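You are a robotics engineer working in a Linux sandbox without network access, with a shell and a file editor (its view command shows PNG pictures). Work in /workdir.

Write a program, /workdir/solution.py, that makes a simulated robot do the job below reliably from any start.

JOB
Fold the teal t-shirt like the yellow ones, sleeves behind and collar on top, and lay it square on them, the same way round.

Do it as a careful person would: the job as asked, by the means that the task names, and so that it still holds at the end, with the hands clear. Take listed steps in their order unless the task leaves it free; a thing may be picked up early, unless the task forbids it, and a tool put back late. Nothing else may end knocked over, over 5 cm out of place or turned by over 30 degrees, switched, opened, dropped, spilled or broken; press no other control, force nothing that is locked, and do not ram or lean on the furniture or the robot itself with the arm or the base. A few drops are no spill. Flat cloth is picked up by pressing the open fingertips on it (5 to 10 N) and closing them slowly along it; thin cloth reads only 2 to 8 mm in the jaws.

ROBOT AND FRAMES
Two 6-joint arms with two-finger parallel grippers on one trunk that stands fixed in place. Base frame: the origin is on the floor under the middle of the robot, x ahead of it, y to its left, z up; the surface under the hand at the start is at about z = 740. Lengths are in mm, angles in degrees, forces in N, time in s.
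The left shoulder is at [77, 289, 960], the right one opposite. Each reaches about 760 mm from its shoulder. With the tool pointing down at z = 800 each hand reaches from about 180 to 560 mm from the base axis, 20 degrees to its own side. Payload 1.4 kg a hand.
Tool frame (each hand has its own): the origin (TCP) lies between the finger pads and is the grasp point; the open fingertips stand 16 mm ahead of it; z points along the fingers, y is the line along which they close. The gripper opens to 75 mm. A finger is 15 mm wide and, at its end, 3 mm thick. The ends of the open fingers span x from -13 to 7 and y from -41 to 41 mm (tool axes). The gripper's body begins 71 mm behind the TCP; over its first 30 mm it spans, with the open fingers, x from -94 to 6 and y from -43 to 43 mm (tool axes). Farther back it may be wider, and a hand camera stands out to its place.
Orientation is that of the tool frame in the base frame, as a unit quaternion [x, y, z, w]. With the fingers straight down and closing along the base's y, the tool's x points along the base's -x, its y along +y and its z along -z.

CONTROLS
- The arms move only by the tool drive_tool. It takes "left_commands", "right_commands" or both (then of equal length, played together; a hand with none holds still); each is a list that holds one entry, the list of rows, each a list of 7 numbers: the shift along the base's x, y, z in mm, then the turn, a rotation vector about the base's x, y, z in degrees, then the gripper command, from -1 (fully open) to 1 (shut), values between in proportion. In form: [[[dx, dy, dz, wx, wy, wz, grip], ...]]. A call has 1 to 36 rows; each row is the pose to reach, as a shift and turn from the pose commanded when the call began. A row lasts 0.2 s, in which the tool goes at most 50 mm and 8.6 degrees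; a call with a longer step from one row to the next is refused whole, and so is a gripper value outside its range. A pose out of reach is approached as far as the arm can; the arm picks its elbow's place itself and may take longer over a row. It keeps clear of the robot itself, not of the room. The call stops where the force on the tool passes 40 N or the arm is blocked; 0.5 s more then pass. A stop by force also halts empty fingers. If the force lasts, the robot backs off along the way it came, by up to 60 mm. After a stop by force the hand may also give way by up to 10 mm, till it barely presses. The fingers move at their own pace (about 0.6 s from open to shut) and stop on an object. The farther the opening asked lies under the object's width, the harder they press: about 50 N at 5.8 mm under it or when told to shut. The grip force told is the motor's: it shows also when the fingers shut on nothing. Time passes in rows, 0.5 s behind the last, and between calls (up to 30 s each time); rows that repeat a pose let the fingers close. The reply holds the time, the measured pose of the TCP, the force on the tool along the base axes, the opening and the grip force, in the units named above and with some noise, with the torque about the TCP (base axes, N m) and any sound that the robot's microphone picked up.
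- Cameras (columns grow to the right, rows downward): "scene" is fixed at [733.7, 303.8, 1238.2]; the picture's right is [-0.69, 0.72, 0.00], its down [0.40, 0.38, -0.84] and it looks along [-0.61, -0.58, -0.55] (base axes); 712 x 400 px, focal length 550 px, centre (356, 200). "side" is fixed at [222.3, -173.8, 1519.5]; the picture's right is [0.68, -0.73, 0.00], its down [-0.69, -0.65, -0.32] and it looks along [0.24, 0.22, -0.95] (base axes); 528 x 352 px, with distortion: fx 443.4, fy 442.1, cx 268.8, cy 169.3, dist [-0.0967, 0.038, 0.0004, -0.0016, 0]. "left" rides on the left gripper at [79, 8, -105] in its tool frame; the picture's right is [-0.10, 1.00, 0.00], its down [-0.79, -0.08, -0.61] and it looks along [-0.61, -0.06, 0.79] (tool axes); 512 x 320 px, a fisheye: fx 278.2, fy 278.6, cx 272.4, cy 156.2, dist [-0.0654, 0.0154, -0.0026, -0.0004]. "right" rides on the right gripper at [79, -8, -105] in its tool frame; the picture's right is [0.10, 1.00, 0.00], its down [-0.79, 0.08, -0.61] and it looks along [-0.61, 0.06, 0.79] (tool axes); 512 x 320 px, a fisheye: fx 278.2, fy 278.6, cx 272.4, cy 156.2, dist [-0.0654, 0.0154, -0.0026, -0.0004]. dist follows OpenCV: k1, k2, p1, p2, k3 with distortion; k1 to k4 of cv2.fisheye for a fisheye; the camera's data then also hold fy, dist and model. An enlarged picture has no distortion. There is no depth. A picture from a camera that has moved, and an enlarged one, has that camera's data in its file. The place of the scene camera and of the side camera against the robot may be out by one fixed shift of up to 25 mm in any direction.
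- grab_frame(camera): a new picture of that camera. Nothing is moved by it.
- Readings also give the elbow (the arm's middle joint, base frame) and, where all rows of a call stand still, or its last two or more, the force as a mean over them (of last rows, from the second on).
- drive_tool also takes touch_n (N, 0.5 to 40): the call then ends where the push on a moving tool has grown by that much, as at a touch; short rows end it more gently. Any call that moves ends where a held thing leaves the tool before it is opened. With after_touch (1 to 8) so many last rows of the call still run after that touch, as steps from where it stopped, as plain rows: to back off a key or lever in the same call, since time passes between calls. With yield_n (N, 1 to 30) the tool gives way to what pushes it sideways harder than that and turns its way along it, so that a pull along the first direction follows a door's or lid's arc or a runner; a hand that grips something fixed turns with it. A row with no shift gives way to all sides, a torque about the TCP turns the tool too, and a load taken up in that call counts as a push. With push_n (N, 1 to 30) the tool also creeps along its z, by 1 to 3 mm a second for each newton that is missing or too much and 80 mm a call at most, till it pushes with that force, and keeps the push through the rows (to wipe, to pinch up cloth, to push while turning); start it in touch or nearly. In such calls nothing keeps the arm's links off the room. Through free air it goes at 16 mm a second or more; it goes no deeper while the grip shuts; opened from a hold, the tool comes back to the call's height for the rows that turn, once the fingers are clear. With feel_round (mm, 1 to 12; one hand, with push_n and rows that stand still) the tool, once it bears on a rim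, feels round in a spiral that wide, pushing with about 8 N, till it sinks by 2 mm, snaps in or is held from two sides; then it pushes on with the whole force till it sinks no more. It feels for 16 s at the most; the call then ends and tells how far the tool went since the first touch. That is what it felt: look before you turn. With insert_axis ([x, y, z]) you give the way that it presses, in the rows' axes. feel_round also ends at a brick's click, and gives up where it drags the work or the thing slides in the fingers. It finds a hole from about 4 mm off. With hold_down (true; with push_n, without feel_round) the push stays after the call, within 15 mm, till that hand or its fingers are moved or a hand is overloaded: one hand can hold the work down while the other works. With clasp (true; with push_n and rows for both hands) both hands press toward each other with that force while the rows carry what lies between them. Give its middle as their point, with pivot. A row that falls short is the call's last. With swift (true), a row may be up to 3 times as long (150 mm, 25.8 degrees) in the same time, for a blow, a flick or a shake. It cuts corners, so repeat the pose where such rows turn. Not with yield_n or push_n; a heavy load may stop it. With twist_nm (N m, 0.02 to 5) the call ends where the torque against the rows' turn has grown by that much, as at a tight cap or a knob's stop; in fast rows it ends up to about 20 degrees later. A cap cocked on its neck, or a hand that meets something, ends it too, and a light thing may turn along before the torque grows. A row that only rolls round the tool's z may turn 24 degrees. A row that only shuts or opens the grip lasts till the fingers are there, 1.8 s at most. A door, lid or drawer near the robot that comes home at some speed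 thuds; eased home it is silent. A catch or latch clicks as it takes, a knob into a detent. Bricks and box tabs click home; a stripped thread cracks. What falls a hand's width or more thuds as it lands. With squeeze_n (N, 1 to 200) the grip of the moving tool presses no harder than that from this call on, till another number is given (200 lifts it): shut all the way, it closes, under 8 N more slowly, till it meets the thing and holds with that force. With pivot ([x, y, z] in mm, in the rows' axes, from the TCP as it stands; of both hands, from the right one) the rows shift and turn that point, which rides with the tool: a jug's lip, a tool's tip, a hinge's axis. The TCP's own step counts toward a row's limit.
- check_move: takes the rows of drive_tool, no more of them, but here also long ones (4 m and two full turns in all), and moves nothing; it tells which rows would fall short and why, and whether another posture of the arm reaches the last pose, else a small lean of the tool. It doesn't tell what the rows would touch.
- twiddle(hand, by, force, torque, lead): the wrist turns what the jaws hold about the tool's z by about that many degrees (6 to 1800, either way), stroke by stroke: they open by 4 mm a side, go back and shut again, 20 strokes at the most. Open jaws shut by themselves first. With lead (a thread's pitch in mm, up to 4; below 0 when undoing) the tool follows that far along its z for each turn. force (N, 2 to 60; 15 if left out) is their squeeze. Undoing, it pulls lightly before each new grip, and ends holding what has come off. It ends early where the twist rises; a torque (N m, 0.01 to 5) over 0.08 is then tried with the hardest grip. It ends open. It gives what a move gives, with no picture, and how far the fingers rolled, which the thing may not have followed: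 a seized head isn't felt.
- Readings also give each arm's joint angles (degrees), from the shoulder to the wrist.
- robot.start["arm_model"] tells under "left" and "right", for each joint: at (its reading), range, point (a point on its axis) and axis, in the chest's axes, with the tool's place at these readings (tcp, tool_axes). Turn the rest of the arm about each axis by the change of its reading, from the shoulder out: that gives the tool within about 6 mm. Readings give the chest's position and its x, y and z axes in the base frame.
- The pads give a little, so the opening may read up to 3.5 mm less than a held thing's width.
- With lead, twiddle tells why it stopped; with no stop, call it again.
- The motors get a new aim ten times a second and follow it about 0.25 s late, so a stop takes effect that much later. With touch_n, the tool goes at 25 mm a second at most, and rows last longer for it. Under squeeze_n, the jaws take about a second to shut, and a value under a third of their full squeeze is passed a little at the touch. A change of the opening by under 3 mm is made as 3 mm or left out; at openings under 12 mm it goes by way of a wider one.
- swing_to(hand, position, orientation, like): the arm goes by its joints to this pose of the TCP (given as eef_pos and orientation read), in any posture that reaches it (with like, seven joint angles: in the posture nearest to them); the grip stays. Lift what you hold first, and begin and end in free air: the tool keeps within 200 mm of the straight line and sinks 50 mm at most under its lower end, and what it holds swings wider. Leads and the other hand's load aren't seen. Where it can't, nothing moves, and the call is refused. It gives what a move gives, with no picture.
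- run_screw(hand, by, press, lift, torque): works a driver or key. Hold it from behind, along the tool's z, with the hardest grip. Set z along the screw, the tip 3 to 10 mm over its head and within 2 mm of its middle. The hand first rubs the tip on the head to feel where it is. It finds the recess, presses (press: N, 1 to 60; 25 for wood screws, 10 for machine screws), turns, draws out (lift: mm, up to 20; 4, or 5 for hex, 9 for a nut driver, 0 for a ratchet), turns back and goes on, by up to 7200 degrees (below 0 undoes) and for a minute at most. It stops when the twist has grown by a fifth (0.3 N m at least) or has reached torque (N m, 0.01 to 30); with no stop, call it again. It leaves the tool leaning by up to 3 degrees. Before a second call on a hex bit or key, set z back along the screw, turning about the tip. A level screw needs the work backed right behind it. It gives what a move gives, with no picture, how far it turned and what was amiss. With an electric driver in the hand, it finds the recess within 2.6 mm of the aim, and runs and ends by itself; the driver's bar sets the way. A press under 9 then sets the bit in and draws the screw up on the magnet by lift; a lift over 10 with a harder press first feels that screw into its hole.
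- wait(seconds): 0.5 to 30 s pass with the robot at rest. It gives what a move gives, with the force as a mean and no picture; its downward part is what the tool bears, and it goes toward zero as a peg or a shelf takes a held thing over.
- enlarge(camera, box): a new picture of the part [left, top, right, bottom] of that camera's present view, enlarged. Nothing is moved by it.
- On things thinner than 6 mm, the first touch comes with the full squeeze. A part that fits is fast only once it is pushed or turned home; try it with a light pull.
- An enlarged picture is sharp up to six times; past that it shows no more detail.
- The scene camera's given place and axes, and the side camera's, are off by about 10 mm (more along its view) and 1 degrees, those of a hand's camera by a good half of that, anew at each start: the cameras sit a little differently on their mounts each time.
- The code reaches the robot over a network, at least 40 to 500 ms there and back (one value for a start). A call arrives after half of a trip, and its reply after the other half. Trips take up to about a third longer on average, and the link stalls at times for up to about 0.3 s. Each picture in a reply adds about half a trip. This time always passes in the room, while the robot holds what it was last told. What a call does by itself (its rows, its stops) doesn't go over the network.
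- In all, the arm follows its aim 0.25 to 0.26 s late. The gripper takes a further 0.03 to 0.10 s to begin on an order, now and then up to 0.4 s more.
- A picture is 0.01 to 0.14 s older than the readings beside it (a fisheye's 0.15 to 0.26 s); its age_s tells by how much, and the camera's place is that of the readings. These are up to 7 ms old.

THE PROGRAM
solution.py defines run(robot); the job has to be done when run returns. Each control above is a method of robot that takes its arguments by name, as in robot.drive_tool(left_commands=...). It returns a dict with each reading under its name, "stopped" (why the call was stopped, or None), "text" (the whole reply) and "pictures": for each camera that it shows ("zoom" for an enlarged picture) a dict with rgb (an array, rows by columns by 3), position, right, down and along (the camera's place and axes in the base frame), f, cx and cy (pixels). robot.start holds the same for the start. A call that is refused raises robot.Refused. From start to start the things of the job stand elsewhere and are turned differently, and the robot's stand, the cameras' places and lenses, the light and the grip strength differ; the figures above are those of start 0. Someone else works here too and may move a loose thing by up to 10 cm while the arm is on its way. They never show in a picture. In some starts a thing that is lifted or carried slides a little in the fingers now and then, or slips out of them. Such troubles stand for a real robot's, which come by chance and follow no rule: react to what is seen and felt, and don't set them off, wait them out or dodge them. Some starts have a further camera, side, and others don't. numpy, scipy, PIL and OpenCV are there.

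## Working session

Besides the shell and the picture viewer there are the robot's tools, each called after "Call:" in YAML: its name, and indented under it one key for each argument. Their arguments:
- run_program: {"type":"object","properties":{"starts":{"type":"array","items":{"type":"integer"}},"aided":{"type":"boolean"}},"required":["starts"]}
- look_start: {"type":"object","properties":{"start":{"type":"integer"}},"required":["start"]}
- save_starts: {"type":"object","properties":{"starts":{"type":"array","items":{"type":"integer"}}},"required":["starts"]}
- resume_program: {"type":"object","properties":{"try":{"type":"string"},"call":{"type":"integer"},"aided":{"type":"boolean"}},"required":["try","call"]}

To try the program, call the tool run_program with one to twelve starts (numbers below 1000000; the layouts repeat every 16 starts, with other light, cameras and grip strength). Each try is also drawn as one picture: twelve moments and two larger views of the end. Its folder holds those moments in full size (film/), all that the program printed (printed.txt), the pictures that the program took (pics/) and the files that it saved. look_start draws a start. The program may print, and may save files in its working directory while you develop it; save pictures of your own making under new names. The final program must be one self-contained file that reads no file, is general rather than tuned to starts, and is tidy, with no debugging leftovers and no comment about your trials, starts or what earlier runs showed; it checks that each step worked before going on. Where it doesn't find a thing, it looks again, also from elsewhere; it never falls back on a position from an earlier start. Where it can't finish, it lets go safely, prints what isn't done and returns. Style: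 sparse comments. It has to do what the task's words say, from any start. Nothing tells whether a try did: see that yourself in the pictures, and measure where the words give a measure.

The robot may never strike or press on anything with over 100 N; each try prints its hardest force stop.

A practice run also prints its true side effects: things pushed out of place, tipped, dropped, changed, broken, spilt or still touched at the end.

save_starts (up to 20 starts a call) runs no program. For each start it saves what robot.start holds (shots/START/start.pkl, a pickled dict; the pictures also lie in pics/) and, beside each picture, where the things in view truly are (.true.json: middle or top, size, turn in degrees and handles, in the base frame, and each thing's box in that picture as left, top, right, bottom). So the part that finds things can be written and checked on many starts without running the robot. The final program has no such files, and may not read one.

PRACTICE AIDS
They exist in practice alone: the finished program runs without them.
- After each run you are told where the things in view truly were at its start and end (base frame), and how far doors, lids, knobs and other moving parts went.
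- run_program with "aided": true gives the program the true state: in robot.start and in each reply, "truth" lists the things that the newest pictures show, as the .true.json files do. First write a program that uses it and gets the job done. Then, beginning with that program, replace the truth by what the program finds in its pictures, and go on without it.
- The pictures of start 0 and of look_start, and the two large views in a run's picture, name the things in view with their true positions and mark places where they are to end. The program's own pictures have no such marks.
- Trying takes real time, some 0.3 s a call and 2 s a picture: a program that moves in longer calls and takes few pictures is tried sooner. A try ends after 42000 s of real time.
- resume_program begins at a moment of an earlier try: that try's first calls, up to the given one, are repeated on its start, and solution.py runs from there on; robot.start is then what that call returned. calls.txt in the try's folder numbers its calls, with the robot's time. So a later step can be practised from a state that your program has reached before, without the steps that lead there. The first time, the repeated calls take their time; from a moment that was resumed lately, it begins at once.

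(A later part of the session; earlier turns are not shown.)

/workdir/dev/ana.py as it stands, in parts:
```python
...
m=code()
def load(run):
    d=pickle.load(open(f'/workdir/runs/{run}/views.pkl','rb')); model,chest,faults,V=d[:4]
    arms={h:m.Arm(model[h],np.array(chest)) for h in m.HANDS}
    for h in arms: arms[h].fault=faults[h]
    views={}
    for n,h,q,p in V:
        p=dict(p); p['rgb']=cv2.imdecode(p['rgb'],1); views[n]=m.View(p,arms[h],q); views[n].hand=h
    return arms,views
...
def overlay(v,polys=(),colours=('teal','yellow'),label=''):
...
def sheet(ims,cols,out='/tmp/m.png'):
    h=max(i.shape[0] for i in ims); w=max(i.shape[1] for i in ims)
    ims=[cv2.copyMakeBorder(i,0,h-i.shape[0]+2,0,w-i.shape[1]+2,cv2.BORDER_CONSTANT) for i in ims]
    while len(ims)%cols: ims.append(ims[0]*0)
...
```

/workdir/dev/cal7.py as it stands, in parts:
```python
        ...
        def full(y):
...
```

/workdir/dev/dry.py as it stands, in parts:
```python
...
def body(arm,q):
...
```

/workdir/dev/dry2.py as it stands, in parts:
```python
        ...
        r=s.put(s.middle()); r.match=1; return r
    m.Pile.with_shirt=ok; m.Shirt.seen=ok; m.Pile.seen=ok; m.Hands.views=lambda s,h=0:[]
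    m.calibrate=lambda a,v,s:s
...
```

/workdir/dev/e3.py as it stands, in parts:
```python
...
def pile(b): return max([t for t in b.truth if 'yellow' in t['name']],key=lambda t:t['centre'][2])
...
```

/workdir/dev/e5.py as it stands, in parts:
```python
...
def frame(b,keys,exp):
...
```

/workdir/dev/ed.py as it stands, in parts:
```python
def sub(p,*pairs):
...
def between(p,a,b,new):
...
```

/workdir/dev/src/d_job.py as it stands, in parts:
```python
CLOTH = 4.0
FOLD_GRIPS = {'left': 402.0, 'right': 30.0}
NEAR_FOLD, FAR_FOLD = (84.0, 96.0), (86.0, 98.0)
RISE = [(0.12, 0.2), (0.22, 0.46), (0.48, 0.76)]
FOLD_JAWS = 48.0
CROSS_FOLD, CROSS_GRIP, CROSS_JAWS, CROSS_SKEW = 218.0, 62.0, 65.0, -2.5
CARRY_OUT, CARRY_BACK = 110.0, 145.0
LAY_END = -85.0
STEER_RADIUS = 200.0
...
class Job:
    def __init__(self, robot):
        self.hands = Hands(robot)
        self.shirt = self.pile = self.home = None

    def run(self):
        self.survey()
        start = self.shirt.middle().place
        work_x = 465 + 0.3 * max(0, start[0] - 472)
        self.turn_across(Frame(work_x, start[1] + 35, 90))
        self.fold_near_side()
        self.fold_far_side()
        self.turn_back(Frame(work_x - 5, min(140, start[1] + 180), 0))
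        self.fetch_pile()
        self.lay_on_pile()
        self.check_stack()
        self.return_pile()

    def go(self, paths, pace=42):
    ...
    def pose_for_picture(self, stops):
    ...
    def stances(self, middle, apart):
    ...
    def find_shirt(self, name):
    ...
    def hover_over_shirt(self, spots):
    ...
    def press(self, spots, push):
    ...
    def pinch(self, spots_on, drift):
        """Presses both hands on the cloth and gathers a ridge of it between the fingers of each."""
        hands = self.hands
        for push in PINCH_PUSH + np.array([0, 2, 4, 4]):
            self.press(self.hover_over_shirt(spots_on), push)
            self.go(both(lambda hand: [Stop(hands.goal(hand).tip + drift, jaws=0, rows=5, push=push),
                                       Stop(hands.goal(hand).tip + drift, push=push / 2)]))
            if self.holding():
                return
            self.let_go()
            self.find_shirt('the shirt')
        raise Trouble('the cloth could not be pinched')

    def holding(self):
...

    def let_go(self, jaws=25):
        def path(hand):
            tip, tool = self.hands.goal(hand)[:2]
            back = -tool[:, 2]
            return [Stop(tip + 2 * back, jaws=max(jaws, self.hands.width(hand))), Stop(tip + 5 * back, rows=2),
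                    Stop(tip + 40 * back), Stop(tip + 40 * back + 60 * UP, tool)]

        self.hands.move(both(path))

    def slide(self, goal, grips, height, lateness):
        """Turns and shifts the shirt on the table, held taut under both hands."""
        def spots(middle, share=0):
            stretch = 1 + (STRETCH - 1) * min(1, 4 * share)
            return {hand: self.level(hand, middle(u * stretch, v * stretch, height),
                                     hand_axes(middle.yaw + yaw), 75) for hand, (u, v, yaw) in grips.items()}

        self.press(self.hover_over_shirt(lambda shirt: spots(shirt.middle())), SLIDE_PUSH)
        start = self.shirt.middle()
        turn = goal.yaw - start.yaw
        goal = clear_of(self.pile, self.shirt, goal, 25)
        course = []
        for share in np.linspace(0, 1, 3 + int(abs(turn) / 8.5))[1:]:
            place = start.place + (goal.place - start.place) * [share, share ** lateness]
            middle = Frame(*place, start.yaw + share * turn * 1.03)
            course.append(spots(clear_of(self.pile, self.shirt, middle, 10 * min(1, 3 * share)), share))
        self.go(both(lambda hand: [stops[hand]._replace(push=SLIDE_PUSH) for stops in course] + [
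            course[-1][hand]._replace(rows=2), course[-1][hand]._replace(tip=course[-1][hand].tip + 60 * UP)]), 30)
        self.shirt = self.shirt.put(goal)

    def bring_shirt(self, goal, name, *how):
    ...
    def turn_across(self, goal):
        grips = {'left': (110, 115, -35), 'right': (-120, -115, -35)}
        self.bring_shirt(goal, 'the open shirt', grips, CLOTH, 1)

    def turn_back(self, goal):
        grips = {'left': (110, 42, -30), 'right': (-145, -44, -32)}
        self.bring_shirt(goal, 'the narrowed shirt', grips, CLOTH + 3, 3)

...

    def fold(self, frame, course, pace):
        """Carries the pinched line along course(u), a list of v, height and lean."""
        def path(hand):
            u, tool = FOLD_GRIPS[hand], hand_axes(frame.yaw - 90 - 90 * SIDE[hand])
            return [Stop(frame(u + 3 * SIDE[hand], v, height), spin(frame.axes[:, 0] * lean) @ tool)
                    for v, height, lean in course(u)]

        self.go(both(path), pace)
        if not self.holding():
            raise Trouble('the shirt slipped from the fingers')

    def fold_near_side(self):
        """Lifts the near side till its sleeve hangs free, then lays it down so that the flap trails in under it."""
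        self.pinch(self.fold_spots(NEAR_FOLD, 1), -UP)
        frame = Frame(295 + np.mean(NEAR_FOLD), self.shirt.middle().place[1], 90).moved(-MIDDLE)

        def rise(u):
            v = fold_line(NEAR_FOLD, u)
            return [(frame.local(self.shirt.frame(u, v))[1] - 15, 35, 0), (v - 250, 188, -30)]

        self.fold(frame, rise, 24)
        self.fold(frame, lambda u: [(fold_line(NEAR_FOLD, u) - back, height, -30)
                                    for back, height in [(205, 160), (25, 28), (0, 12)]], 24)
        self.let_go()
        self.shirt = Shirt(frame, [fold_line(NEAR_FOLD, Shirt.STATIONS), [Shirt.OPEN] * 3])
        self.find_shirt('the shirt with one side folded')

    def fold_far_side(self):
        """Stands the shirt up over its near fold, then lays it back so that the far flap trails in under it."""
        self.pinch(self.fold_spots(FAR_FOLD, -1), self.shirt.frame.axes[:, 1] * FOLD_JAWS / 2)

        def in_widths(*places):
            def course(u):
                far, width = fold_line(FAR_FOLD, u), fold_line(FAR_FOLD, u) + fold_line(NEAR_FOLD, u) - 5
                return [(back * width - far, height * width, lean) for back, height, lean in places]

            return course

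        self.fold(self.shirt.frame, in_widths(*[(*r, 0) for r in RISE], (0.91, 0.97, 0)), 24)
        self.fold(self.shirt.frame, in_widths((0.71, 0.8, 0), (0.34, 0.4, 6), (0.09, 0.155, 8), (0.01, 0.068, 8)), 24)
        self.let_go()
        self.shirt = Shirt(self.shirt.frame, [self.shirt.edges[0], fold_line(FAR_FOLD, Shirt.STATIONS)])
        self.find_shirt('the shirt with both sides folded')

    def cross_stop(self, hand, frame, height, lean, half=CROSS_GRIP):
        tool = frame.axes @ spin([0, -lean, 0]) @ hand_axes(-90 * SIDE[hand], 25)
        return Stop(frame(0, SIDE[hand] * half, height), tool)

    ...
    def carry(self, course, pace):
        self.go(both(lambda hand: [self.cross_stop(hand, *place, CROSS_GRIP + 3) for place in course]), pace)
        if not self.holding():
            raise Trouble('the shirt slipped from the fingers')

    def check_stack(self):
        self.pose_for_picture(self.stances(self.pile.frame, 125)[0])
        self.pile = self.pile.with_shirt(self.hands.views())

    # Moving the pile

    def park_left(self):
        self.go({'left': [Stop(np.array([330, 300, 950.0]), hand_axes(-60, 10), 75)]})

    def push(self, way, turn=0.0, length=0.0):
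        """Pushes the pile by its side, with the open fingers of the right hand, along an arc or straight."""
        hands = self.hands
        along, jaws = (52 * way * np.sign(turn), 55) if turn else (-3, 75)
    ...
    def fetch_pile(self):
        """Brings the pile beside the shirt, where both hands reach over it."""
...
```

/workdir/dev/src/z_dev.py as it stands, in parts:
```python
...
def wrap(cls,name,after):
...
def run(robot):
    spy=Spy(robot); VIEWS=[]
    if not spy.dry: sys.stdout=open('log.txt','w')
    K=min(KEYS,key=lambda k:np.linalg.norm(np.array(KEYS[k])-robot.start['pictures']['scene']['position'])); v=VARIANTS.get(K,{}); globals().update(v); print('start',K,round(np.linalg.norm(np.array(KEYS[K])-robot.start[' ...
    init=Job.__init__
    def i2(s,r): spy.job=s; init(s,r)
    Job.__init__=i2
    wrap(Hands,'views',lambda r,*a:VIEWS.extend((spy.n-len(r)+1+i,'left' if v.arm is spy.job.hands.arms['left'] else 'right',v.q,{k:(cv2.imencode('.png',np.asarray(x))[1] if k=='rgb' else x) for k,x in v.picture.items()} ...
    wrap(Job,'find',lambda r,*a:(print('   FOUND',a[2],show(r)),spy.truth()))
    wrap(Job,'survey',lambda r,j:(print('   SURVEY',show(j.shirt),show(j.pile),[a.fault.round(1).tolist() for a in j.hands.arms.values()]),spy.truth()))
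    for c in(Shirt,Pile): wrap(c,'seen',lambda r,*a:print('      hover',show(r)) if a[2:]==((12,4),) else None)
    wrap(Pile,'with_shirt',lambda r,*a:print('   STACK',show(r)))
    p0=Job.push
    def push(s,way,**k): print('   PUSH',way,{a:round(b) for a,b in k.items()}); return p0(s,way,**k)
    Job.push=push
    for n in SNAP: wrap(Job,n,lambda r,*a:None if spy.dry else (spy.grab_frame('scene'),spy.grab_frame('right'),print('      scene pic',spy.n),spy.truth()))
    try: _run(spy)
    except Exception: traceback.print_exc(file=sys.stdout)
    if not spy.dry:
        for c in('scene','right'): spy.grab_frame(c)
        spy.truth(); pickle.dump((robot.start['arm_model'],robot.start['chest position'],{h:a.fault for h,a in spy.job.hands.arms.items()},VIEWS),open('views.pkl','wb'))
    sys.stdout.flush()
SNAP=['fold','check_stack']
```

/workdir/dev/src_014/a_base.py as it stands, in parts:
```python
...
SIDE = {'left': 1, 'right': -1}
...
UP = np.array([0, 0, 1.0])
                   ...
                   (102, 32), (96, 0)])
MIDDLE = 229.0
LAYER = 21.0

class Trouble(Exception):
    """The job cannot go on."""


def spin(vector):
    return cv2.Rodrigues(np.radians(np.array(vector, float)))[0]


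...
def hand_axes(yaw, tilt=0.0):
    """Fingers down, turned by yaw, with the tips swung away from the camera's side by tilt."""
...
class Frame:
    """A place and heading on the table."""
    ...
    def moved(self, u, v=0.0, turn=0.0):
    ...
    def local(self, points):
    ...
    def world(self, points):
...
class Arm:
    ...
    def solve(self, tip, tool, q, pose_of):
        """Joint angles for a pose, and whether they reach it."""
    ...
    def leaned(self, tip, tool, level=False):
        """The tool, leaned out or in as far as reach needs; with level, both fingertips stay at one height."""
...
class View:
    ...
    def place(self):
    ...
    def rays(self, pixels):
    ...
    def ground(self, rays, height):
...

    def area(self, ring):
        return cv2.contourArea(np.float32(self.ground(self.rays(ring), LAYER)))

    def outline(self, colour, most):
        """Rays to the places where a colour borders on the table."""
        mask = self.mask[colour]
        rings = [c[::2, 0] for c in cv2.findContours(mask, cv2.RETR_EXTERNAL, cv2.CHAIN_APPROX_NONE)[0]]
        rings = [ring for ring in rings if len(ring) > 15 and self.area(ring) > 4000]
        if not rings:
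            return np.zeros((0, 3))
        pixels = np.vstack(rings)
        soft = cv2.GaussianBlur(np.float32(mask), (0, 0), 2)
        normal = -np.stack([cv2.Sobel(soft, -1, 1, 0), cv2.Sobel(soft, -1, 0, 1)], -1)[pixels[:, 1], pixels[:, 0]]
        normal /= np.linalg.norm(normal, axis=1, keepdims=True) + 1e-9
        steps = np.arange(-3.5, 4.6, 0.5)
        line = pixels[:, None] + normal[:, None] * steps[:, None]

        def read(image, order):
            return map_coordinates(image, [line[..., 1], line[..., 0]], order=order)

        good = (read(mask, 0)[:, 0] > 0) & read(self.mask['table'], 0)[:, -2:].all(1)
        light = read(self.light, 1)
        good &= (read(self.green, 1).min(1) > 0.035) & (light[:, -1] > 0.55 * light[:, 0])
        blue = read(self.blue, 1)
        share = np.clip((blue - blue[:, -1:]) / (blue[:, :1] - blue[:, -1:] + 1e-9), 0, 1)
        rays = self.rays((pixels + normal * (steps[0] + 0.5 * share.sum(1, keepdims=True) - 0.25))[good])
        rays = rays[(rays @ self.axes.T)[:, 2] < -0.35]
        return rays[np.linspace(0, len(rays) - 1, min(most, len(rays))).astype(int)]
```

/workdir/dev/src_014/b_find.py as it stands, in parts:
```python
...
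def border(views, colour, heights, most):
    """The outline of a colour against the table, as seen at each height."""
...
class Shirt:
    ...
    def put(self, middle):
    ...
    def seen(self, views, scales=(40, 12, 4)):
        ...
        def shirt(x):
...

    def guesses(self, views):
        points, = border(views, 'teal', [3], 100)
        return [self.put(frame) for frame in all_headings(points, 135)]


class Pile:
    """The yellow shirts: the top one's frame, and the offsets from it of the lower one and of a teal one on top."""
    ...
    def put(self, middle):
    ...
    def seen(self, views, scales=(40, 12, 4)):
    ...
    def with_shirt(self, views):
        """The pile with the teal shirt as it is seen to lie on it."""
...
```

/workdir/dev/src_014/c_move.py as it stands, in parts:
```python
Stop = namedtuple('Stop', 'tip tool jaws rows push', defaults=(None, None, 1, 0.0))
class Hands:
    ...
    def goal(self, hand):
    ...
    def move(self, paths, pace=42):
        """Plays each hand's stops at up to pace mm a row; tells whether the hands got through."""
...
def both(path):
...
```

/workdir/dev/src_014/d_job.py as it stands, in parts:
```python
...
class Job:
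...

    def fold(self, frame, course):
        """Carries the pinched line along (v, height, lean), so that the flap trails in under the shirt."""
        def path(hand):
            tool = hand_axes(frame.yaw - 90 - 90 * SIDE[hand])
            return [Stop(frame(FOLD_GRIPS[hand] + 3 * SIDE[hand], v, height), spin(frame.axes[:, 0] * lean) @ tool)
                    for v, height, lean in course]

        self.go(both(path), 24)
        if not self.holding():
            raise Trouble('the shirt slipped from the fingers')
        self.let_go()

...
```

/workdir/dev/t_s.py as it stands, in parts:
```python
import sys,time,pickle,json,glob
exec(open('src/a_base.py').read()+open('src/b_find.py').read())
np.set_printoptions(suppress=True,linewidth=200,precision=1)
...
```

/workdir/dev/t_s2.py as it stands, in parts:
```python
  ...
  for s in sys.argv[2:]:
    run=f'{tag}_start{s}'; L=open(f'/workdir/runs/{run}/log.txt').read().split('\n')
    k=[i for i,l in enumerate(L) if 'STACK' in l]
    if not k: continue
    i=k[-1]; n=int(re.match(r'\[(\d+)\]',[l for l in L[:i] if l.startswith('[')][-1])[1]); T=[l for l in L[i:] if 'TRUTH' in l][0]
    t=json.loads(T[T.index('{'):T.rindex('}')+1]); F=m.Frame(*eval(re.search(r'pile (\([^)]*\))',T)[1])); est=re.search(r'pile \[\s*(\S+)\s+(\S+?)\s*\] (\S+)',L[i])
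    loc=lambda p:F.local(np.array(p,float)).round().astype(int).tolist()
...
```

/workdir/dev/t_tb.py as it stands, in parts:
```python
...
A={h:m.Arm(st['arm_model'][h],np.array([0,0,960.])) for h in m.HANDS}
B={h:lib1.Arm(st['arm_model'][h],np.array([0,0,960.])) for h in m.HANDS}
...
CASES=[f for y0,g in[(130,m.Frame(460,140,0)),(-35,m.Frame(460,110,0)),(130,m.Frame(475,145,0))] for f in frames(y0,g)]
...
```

```bash
cd /workdir/dev; cat > t_tb3.py <<'E'
from t_tb import *
def show(l,r):
    print(l,r)
    for sh,F in CASES:
        o=f'{F.place.round()} {F.yaw:4.0f}'; b={}
        for h,(u,v,yaw,tilt) in zip(m.HANDS,(l,r)):
            tip=F(u*1.025,v*1.025,7)
            try: tool=A[h].leaned(tip,m.hand_axes(F.yaw+yaw,tilt*sh),True)
            except m.Trouble: o+=' no'; continue
            q,ok=A[h].solve(tip,tool,A[h].zero,A[h].actual); b[h]=dry.body(B[h],q); o+=f' | {q.round()} z={tool[:,2].round(2)}'
        if len(b)==2: o+=str(min((round((np.linalg.norm(u[:,None,:3]-v[None,:,:3],axis=2)-u[:,None,3]-v[None,:,3]).min()),a,c) for a,u in b['left'].items() for c,v in b['right'].items()))
        print(o)
if __name__=='__main__':
  show((110,42,-30,0),(-145,-44,-32,0)); show((110,-20,-30,0),(-145,20,-60,0)); show((110,-20,-30,0),(-145,20,-45,-25))
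E
OMP_NUM_THREADS=1 python3 t_tb3.py
```

```text
(110, 42, -30, 0) (-145, -44, -32, 0)
[395. 130.]   90 | [  3.  29. 124.  27.  90.  64.] z=[ 0.  0. -1.] | [ 38.  69.  47.  64.  90. -20.] z=[ 0.  0. -1.](150, 'cam', 'grip')
[428. 135.]   44 | [ 6. 55. 75. 50. 90. 19.] z=[ 0.  0. -1.] | [43. 53. 79. 48. 90. 31.] z=[ 0.  0. -1.](131, 'cam', 'wrist')
[444. 138.]   20 | [10. 68. 49. 61. 90.  0.] z=[ 0.05 -0.01 -1.  ] | [48. 52. 80. 48. 90. 59.] z=[ 0. -0. -1.](111, 'cam', 'wrist')
[460. 140.]   -3 | [ 14.  71.  42.  55.  86. -19.] z=[ 0.17 -0.11 -0.98] | [53. 57. 71. 52. 90. 88.] z=[ 0. -0. -1.](62, 'fore', 'wrist')
[395. -35.]   90 | [ 30.  37. 110.  34.  90.  90.] z=[ 0.  0. -1.] | [ 21.  48.  88.  44.  90. -37.] z=[ 0.  0. -1.](150, 'cam', 'grip')
[428.  38.]   44 | [17. 60. 66. 55. 90. 31.] z=[ 0.  0. -1.] | [ 32.  42. 100.  38.  90.  21.] z=[ 0.  0. -1.](141, 'cam', 'wrist')
[444.  74.]   20 | [17. 68. 48. 58. 91.  7.] z=[ 0.1  -0.02 -0.99] | [42. 44. 97. 40. 90. 53.] z=[ 0. -0. -1.](115, 'cam', 'wrist')
[460. 110.]   -3 | [ 16.  69.  47.  50.  86. -16.] z=[ 0.22 -0.14 -0.97] | [51. 52. 81. 47. 90. 85.] z=[ 0. -0. -1.](72, 'fore', 'wrist')
[395. 130.]   90 | [  3.  29. 124.  27.  90.  64.] z=[ 0.  0. -1.] | [ 38.  69.  47.  64.  90. -20.] z=[ 0.  0. -1.](150, 'cam', 'grip')
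[435. 138.]   44 | [ 5. 57. 72. 52. 90. 19.] z=[ 0.  0. -1.] | [42. 55. 76. 50. 90. 31.] z=[ 0.  0. -1.](131, 'cam', 'wrist')
[455. 141.]   20 | [ 9. 73. 40. 65. 90. -0.] z=[ 0.05 -0.01 -1.  ] | [47. 55. 76. 50. 90. 59.] z=[ 0. -0. -1.](105, 'fore', 'wrist')
[475. 145.]   -3 | [ 12.  71.  42.  53.  85. -20.] z=[ 0.22 -0.14 -0.97] | [52. 60. 64. 55. 90. 87.] z=[ 0. -0. -1.](60, 'fore', 'wrist')
(110, -20, -30, 0) (-145, 20, -60, 0)
[395. 130.]   90 | [  3.  39. 106.  36.  90.  63.] z=[ 0.  0. -1.] | [41. 55. 74. 51. 90. 11.] z=[ 0.  0. -1.](103, 'cam', 'grip')
[428. 135.]   44 | [10. 69. 47. 64. 90. 24.] z=[ 0.  0. -1.] | [49. 50. 84. 46. 90. 66.] z=[ 0. -0. -1.](63, 'cam', 'wrist')
[444. 138.]   20 | [16. 71. 42. 58. 91.  6.] z=[ 0.15 -0.03 -0.99] | [54. 55. 75. 50. 90. 94.] z=[ 0. -0. -1.](57, 'fore', 'wrist')
[460. 140.]   -3 | [ 20.  72.  41.  53.  87. -12.] z=[ 0.22 -0.14 -0.97] | [ 51.  59.  74.  38.  70. 115.] z=[-0.16  0.32 -0.93](50, 'fore', 'wrist')
[395. -35.]   90 | [26. 46. 92. 42. 90. 86.] z=[ 0.  0. -1.] | [ 21.  39. 105.  36.  90.  -9.] z=[ 0.  0. -1.](103, 'cam', 'grip')
[428.  38.]   44 | [22. 70. 44. 61. 93. 35.] z=[ 0.1   0.02 -0.99] | [ 40.  38. 107.  35.  90.  56.] z=[ 0. -0. -1.](65, 'cam', 'wrist')
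[444.  74.]   20 | [23. 69. 47. 50. 93. 13.] z=[ 0.26 -0.04 -0.97] | [49. 45. 94. 41. 90. 89.] z=[ 0. -0. -1.](61, 'cam', 'wrist')
[460. 110.]   -3 | [ 23.  71.  43.  48.  87. -10.] z=[ 0.26 -0.17 -0.95] | [ 52.  56.  77.  42.  79. 115.] z=[-0.1   0.18 -0.98](40, 'fore', 'wrist')
[395. 130.]   90 | [  3.  39. 106.  36.  90.  63.] z=[ 0.  0. -1.] | [41. 55. 74. 51. 90. 11.] z=[ 0.  0. -1.](103, 'cam', 'grip')
[435. 138.]   44 | [10. 72. 41. 67. 90. 24.] z=[ 0.  0. -1.] | [49. 52. 81. 47. 90. 65.] z=[ 0. -0. -1.](63, 'cam', 'wrist')
[455. 141.]   20 | [15. 70. 45. 53. 91.  6.] z=[ 0.21 -0.03 -0.98] | [53. 57. 70. 53. 90. 93.] z=[ 0. -0. -1.](57, 'fore', 'wrist')
[475. 145.]   -3 | [ 19.  72.  42.  49.  86. -13.] z=[ 0.26 -0.17 -0.95] | [ 52.  64.  62.  48.  76. 115.] z=[-0.12  0.23 -0.97](38, 'fore', 'wrist')
(110, -20, -30, 0) (-145, 20, -45, -25)
[395. 130.]   90 | [  3.  39. 106.  36.  90.  63.] z=[ 0.  0. -1.] | [42. 55. 74. 51. 90. -3.] z=[ 0.  0. -1.](85, 'cam', 'grip')
[428. 135.]   44 | [10. 69. 47. 64. 90. 24.] z=[ 0.  0. -1.] | [47. 62. 64. 62. 80. 47.] z=[-0.22  0.01 -0.98](36, 'cam', 'wrist')
[444. 138.]   20 | [16. 71. 42. 58. 91.  6.] z=[ 0.15 -0.03 -0.99] | [48. 66. 59. 61. 72. 72.] z=[-0.29  0.13 -0.95](23, 'cam', 'wrist')
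[460. 140.]   -3 | [ 20.  72.  41.  53.  87. -12.] z=[ 0.22 -0.14 -0.97] | [49. 68. 57. 52. 65. 97.] z=[-0.28  0.31 -0.91](23, 'cam', 'wrist')
[395. -35.]   90 | [26. 46. 92. 42. 90. 86.] z=[ 0.  0. -1.] | [ 23.  39. 106.  35.  90. -22.] z=[ 0.  0. -1.](85, 'cam', 'grip')
[428.  38.]   44 | [22. 70. 44. 61. 93. 35.] z=[ 0.1   0.02 -0.99] | [37. 49. 91. 50. 82. 38.] z=[-0.22  0.01 -0.98](45, 'cam', 'wrist')
[444.  74.]   20 | [23. 69. 47. 50. 93. 13.] z=[ 0.26 -0.04 -0.97] | [42. 56. 80. 52. 72. 66.] z=[-0.29  0.13 -0.95](28, 'cam', 'wrist')
[460. 110.]   -3 | [ 23.  71.  43.  48.  87. -10.] z=[ 0.26 -0.17 -0.95] | [47. 63. 68. 47. 65. 95.] z=[-0.28  0.31 -0.91](24, 'cam', 'wrist')
[395. 130.]   90 | [  3.  39. 106.  36.  90.  63.] z=[ 0.  0. -1.] | [42. 55. 74. 51. 90. -3.] z=[ 0.  0. -1.](85, 'cam', 'grip')
[435. 138.]   44 | [10. 72. 41. 67. 90. 24.] z=[ 0.  0. -1.] | [46. 64. 60. 64. 81. 47.] z=[-0.22  0.01 -0.98](37, 'cam', 'wrist')
[455. 141.]   20 | [15. 70. 45. 53. 91.  6.] z=[ 0.21 -0.03 -0.98] | [47. 69. 52. 65. 72. 71.] z=[-0.29  0.13 -0.95](25, 'cam', 'wrist')
[475. 145.]   -3 | [ 19.  72.  42.  49.  86. -13.] z=[ 0.26 -0.17 -0.95] | [48. 73. 48. 57. 65. 97.] z=[-0.28  0.31 -0.91](24, 'cam', 'wrist')
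```

```bash
cd /workdir/dev; cat > t_hp.py <<'E'
from ana import *
import re
ims=[]
for run in sorted(glob.glob('/workdir/runs/015_start*')):
    run=run.split('/')[-1]; L=open(f'/workdir/runs/{run}/log.txt').read().split('\n')
    i=[i for i,l in enumerate(L) if 'hover<hover_over_shirt' in l][-1]; n=int(re.match(r'\[(\d+)\]',L[i])[1])
    P=[l for l in L[:i] if 'FOUND the yellow' in l][-1]; x,y,yaw=map(float,re.search(r'pile \[\s*(\S+)\s+(\S+?)\s*\] (\S+)',P).groups()); lower=np.array(re.search(r'lower=\[(.*?)\]',P)[1].split(),float)
    arms,V=load(run); vs=[V[n+1],V[n+2]]; pile=m.Pile(m.Frame(x,y,yaw),lower); o=run
    for d in(0,25,60):
        p=pile.put(pile.frame.moved(d*0.7,d*0.7)); a=p.seen(vs,(12,4)); o+=f' | {(a.frame.place-p.frame.place).round()} {a.frame.yaw-yaw:.1f} {a.match:.2f}'
    print(o,[len(v.outline('yellow',80)) for v in vs])
    ims+= [overlay(v,[(pile.frame.world(m.FOLDED),773)],('yellow',),run) for v in vs]
sheet(ims[:12],3)
E
OMP_NUM_THREADS=1 python3 t_hp.py
```

```text
015_start0 | [1. 4.] -0.6 1.00 | [-15. -15.] -0.5 1.00 | [-37. -41.] -0.5 1.00 [57, 0]
015_start10 | [-1.  4.] 2.6 1.00 | [-21. -11.] 2.7 1.00 | [-48. -32.] 2.7 1.00 [47, 0]
015_start12 | [-1. 10.] -2.2 1.00 | [-18.  -7.] -2.3 1.00 | [-43. -31.] -2.6 1.00 [71, 0]
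015_start13 | [-4.  8.] 0.7 1.00 | [-19. -11.] 0.9 1.00 | [-40. -38.] 0.8 1.00 [50, 0]
015_start15 | [3. 6.] 0.9 1.00 | [-13. -12.] 1.2 0.98 | [-37. -37.] 1.1 1.00 [45, 0]
015_start18 | [-2. 11.] -1.9 0.92 | [-17.  -7.] -1.7 0.92 | [-40. -34.] -2.0 0.92 [61, 0]
015_start3 | [ 2. 12.] -0.4 1.00 | [-16.  -5.] -0.3 1.00 | [-41. -28.] -0.3 1.00 [54, 0]
015_start34 | [1. 9.] -1.1 1.00 | [-14.  -9.] -1.0 1.00 | [-36. -36.] -1.1 1.00 [62, 0]
015_start4 | [1. 9.] 0.8 1.00 | [-18.  -7.] 0.9 1.00 | [-45. -28.] 0.9 1.00 [56, 0]
015_start5 | [ 4. 11.] -2.4 1.00 | [ -6. -11.] -2.5 1.00 | [ -3. -36.] -3.3 0.98 [61, 0]
015_start7 | [-1.  8.] 1.0 1.00 | [-22.  -6.] 1.1 1.00 | [-51. -24.] 1.1 1.00 [45, 0]
015_start9 | [-1.  6.] 2.0 1.00 | [-18. -11.] 2.0 1.00 | [ -4. -36.] 0.2 0.94 [53, 0]
```

View /tmp/m.png

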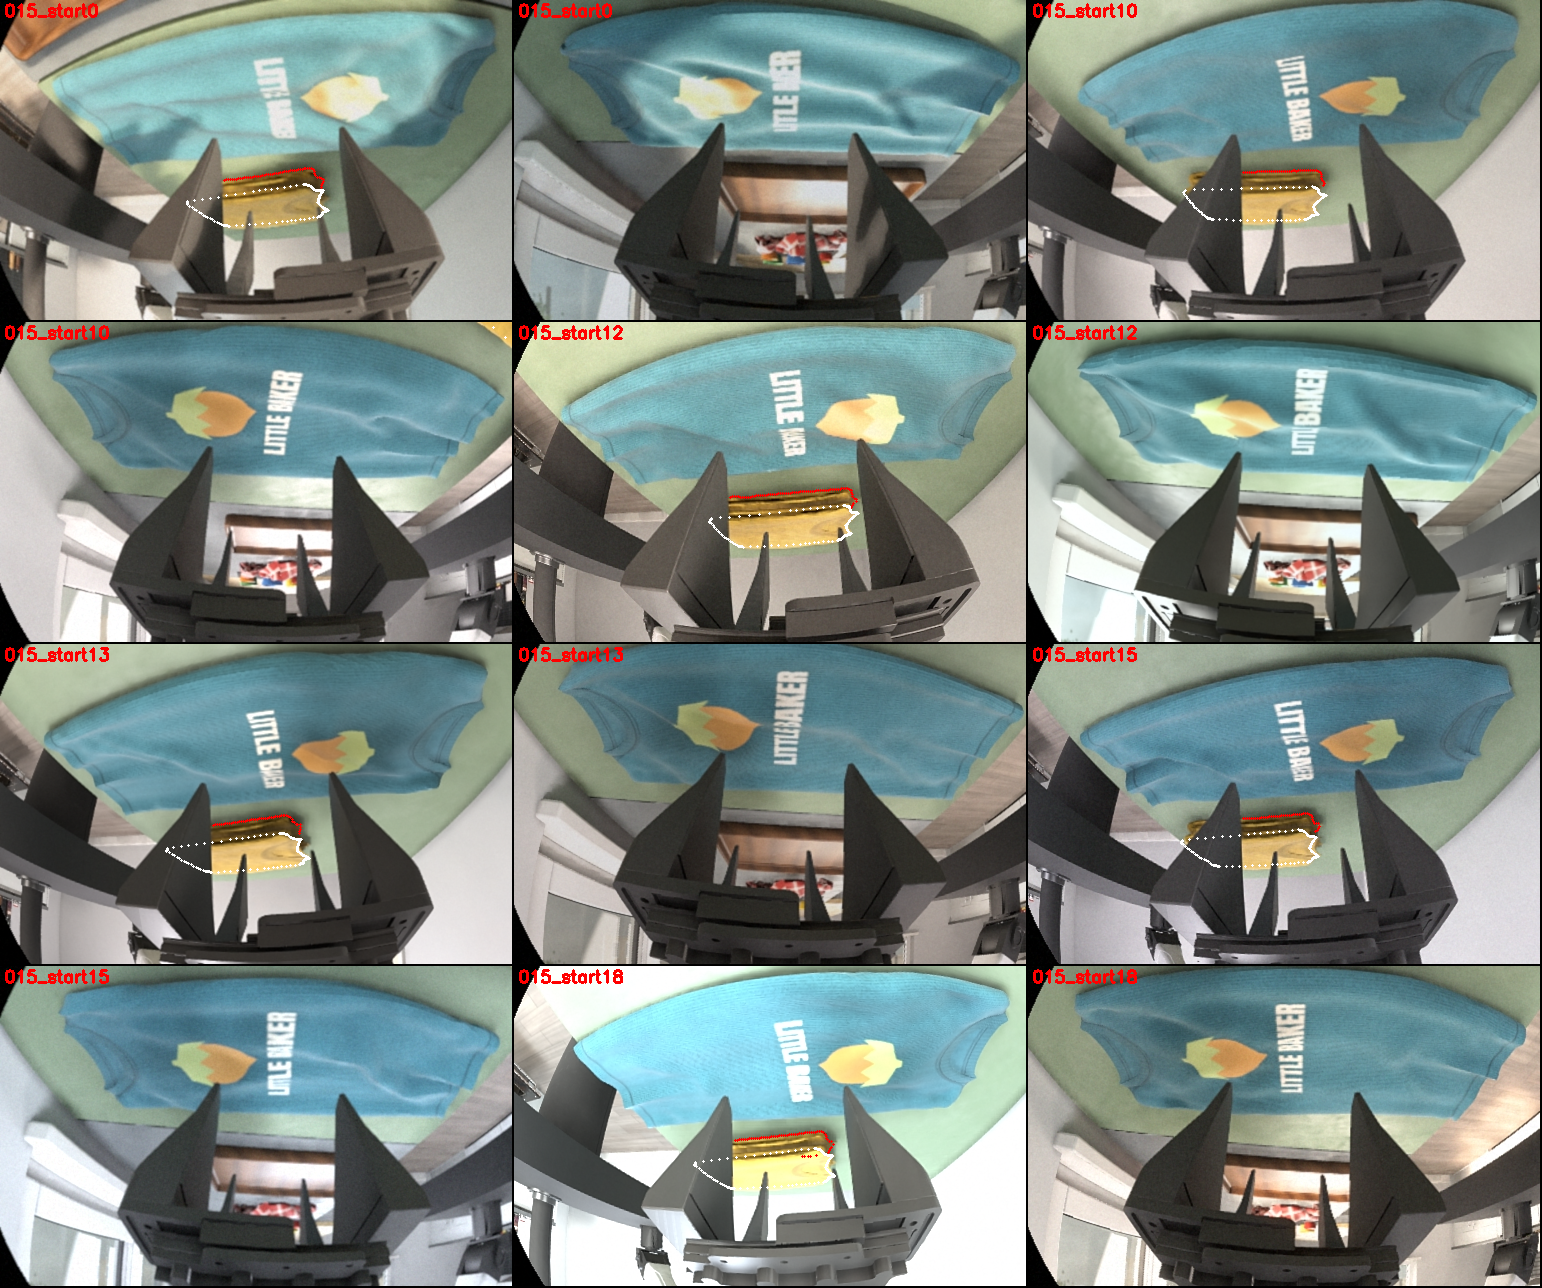

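```bash
cd /workdir/dev; cp -r src src_015; cat > /tmp/e.py <<'E'
from ed import *
sub('src/a_base.py',
('''    """The job cannot go on."""
''','''    """The job cannot go on."""


class Slip(Trouble):
    """The cloth has left the fingers."""
'''),
('''    def area(self, ring):
        return cv2.contourArea(np.float32(self.ground(self.rays(ring), LAYER)))

''','''    def rings(self, colour):
        """The pixels round each sizeable patch of a colour."""
        rings = [c[::2, 0] for c in cv2.findContours(self.mask[colour], cv2.RETR_EXTERNAL, cv2.CHAIN_APPROX_NONE)[0]]
        return [ring for ring in rings
                if len(ring) > 15 and cv2.contourArea(np.float32(self.ground(self.rays(ring), LAYER))) > 4000]

'''),
('''        mask = self.mask[colour]
        rings = [c[::2, 0] for c in cv2.findContours(mask, cv2.RETR_EXTERNAL, cv2.CHAIN_APPROX_NONE)[0]]
        rings = [ring for ring in rings if len(ring) > 15 and self.area(ring) > 4000]
''','''        mask, rings = self.mask[colour], self.rings(colour)
'''))
sub('src/b_find.py',
('''    def guesses(self, views):
        points, = border(views, 'yellow' if''','''    def overhang(self, views):
        """How far the teal shirt reaches over the top shirt's back, right, front and left edge."""
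        reaches = []
        for view in views:
            rings = [self.frame.local(view.ground(view.rays(ring), 2.6 * LAYER)) for ring in view.rings('teal')]
            rings = [ring for ring in rings if abs(ring.mean(0)).max() < 200]
            if rings:
                reaches.append(np.percentile(np.hstack([-np.vstack(rings), np.vstack(rings)]), 99, axis=0))
        return np.min(reaches, axis=0) - np.tile(FOLDED_SIZE, 2) / 2 if reaches else np.full(4, np.inf)

    def guesses(self, views):
        points, = border(views, 'yellow' if'''))
sub('src/a_base.py',('MIDDLE = 229.0\n','FOLDED_SIZE = (229.0, 189.0)\nMIDDLE = 229.0\n'))
sub('src/d_job.py',
('NEAR_FOLD, FAR_FOLD = (84.0, 96.0), (86.0, 98.0)','NEAR_FOLD, FAR_FOLD = (80.0, 88.0), (82.0, 94.0)'),
('RISE = [(0.12, 0.2), (0.22, 0.46), (0.48, 0.76)]\n','FAR_END = 0.01\nBACK_V = -22\n'),
('218.0, 62.0, 65.0, -2.5','218.0, 62.0, 65.0, -3.0'),
('LAY_END = -85.0','LAY_END, LAY_TURN, LAY_LEAN = -84.0, 1.5, 33.0'),
('self.shirt = self.pile = self.home = None','self.shirt = self.pile = self.home = self.grips = None'),
('''        self.fold_near_side()
        self.fold_far_side()
''','''        self.despite_slips(self.fold_near_side)
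        self.despite_slips(self.fold_far_side)
'''),
('''        self.lay_on_pile()
''','''        self.despite_slips(self.lay_on_pile)
'''),
('''            self.press(self.hover_over_shirt(spots_on), push)
''','''            self.grips = self.hover_over_shirt(spots_on)
            self.press(self.grips, push)
'''),
('''    def let_go(self, jaws=25):''','''    def carry(self, paths, pace):
        through = self.hands.move(paths, pace)
        if not self.holding():
            raise Slip('the shirt slipped from the fingers')
        if not through:
            raise Trouble('an arm did not get through with the shirt')

    def despite_slips(self, step):
        """After a slip, lays the shirt back and begins the step anew, provided that it lies as before."""
        for tries_left in (2, 1, 0):
            try:
                return step()
            except Slip:
                self.go({hand: [Stop(stop.tip + height * UP, stop.tool) for height in (80, 10)]
                         for hand, stop in self.grips.items()}, 24)
                self.let_go()
                self.find_shirt('the dropped shirt')
                if not tries_left or self.shirt.match < 0.7:
                    raise

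    def let_go(self, jaws=25):'''),
('def slide(self, goal, grips, height, lateness):\n        """Turns and shifts the shirt on the table, held taut under both hands."""',
 'def slide(self, goal, grips, height):\n        """Turns and shifts the shirt on the table, held taut under both hands. grips: u, v, yaw and tilt of each."""'),
('''                                     hand_axes(middle.yaw + yaw), 75) for hand, (u, v, yaw) in grips.items()}''',
'''                                     hand_axes(middle.yaw + yaw, tilt), 75)
                    for hand, (u, v, yaw, tilt) in grips.items()}'''),
('''            place = start.place + (goal.place - start.place) * [share, share ** lateness]
            middle = Frame(*place, start.yaw + share * turn * 1.03)
''','''            middle = Frame(*start.place + share * (goal.place - start.place), start.yaw + share * turn * 1.03)
'''),
('''{'left': (110, 115, -35), 'right': (-120, -115, -35)}
        self.bring_shirt(goal, 'the open shirt', grips, CLOTH, 1)''','''{'left': (110, 115, -35, 0), 'right': (-120, -115, -35, 0)}
        self.bring_shirt(goal, 'the open shirt', grips, CLOTH)'''),
('''{'left': (110, 42, -30), 'right': (-145, -44, -32)}
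        self.bring_shirt(goal, 'the narrowed shirt', grips, CLOTH + 3, 3)''','''{'left': (115, BACK_V, -30, 0), 'right': (-145, 20, -56, -18)}
        self.bring_shirt(goal, 'the narrowed shirt', grips, CLOTH + 3)'''),
('def fold(self, frame, course, pace):','def fold(self, frame, course):'),
('''        self.go(both(path), pace)
        if not self.holding():
            raise Trouble('the shirt slipped from the fingers')

    def fold_near''','''        self.carry(both(path), 24)

    def fold_near'''),
('self.fold(frame, rise, 24)','self.fold(frame, rise)'),
('(25, 28), (0, 12)]], 24)','(25, 28), (0, 12)]])'),
('in_widths(*[(*r, 0) for r in RISE], (0.91, 0.97, 0)), 24)','in_widths((0.12, 0.2, 0), (0.22, 0.46, 0), (0.48, 0.76, 0), (0.91, 0.97, 0)))'),
('(0.09, 0.155, 8), (0.01, 0.068, 8)), 24)','(0.09, 0.155, 8), (FAR_END, 0.068, 8)))'),
)
between('src/d_job.py','    def cross_stop(','    # Moving the pile','''    def cross_stop(self, hand, frame, height, lean, stretch=0):
        tool = frame.axes @ spin([0, -lean, 0]) @ hand_axes(-90 * SIDE[hand], 25)
        return Stop(frame(0, SIDE[hand] * (CROSS_GRIP + stretch), height), tool)

    def cross_spots(self, shirt):
        line = shirt.middle().moved(CROSS_FOLD - MIDDLE, 0, CROSS_SKEW)
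        return both(lambda hand: self.cross_stop(hand, line, CLOTH + 4, 0)._replace(jaws=CROSS_JAWS))

    def draw(self, course, pace):
        """Carries the cross fold along a list of frame, height and lean."""
        self.carry(both(lambda hand: [self.cross_stop(hand, *place, 3) for place in course]), pace)

    def lay_on_pile(self):
        """Lifts the narrowed shirt by its middle and draws it, doubled, onto the pile from behind."""
        self.hover_over_shirt(self.cross_spots)
        again = self.pile.seen(self.hands.views(['left']))
        if again.match < 0.5 or np.linalg.norm(again.frame.place - self.pile.frame.place) > 22:
            self.fetch_pile()
        self.pinch(self.cross_spots, 3 * self.shirt.frame.axes[:, 0])
        line, pile = self.shirt.middle().moved(CROSS_FOLD - MIDDLE), self.pile.frame
        end = pile.moved(LAY_END - 0.1 * (pile.place[0] - 360), 0, LAY_TURN + 0.1 * (pile.yaw - line.yaw))
        far = min(375, (700 - end.place[0]) / end.axes[0, 0])
        ahead = max(155, line.local(end(far))[0] - 10)
        nearest = min(end(0, v)[0] for v in (-CROSS_GRIP, CROSS_GRIP))
        lean = np.clip((nearest - 175) / 3.5, 10, LAY_LEAN)
        top = 2 * LAYER
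        self.draw([(line.moved(10, 0, CROSS_SKEW), 30, 0), (line.moved(ahead / 2), 0.6 * CARRY_OUT, 25),
                   (line.moved(ahead), CARRY_OUT, 42), (end.moved(far), CARRY_OUT, 45)], 24)
        self.draw([(end.moved(280), CARRY_BACK, 40), (end.moved(220), CARRY_BACK, 35)], 18)
        self.draw([(end.moved(110), CARRY_BACK, 35), (end.moved(55), top + 70, lean + 4),
                   (end.moved(15), top + 35, lean + 2), (end, top + 24, lean)], 14)
        self.let_go(35)

    def check_stack(self):
        self.pose_for_picture(self.stances(self.pile.frame, 125)[0])
        views = self.hands.views()
        miss = abs(self.pile.overhang(views)).max()
        if miss > 60:
            raise Trouble('the shirt does not lie folded on the pile')
        if miss > 25:
            print(f'Not done: an edge of the shirt lies {miss:.0f} mm from that of the pile')
        self.pile = self.pile.with_shirt(views)

''')
sub('src/z_dev.py',("    p0=Job.push","    wrap(Pile,'overhang',lambda r,*a:print('   OVER',r.round()))\n    p0=Job.push"),("SNAP=['fold','check_stack']","SNAP=['draw','check_stack']"))
E
python3 /tmp/e.py; sed -i 's/m.Pile.with_shirt=ok;/m.Pile.with_shirt=ok; m.Pile.overhang=lambda s,v:np.zeros(4);/' dry2.py; ./build.sh; (GAP=21 OMP_NUM_THREADS=1 python3 dry2.py 0 1 2 3 4 5 6 7 | grep -E "DRY|Not done|total|Error|===" > /tmp/d1 & GAP=21 OMP_NUM_THREADS=1 python3 dry2.py 8 9 10 11 12 13 14 15 | grep -E "DRY|Not done|total|Error|===" > /tmp/d2; wait); cat /tmp/d1 /tmp/d2 | cut -c1-200
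cat > t_ov.py <<'E'
from ana import *
import re
for d in sorted(sum([glob.glob(f'/workdir/runs/{t}_start*') for t in sys.argv[1:]],[])):
    run=d.split('/')[-1]; L=open(d+'/log.txt').read().split('\n'); k=[i for i,l in enumerate(L) if 'STACK' in l]
    if not k: continue
    i=k[-1]; n=int(re.match(r'\[(\d+)\]',[l for l in L[:i] if l.startswith('[')][-1])[1]); x,y,yaw=map(float,re.search(r'pile \[\s*(\S+)\s+(\S+?)\s*\] (\S+)',L[i]).groups())
    arms,V=load(run); p=m.Pile(m.Frame(x,y,yaw)); print(run,p.overhang([V[n+1],V[n+2]]).round(),p.overhang([V[n+1]]).round(),p.overhang([V[n+2]]).round())
E
OMP_NUM_THREADS=1 python3 t_ov.py 014 015
```

```text
=== start 0
total 164.6
=== start 1
total 162.0
=== start 2
total 146.4
=== start 3
total 204.6
=== start 4
total 204.8
=== start 5
total 174.8
=== start 6
total 162.2
=== start 7
total 174.2
=== start 8
total 161.8
=== start 9
total 165.0
=== start 10
total 174.8
=== start 11
total 164.6
=== start 12
total 162.0
=== start 13
total 174.6
=== start 14
total 162.4
=== start 15
total 189.2Traceback (most recent call last):
  File "/tmp/e.py", line 1, in <module>
    from ed import *
ModuleNotFoundError: No module named 'ed'
Traceback (most recent call last):
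  File "/workdir/dev/t_ov.py", line 7, in <module>
    arms,V=load(run); p=m.Pile(m.Frame(x,y,yaw)); print(run,p.overhang([V[n+1],V[n+2]]).round(),p.overhang([V[n+1]]).round(),p.overhang([V[n+2]]).round())
                                                            ^^^^^^^^^^
AttributeError: 'Pile' object has no attribute 'overhang'
```

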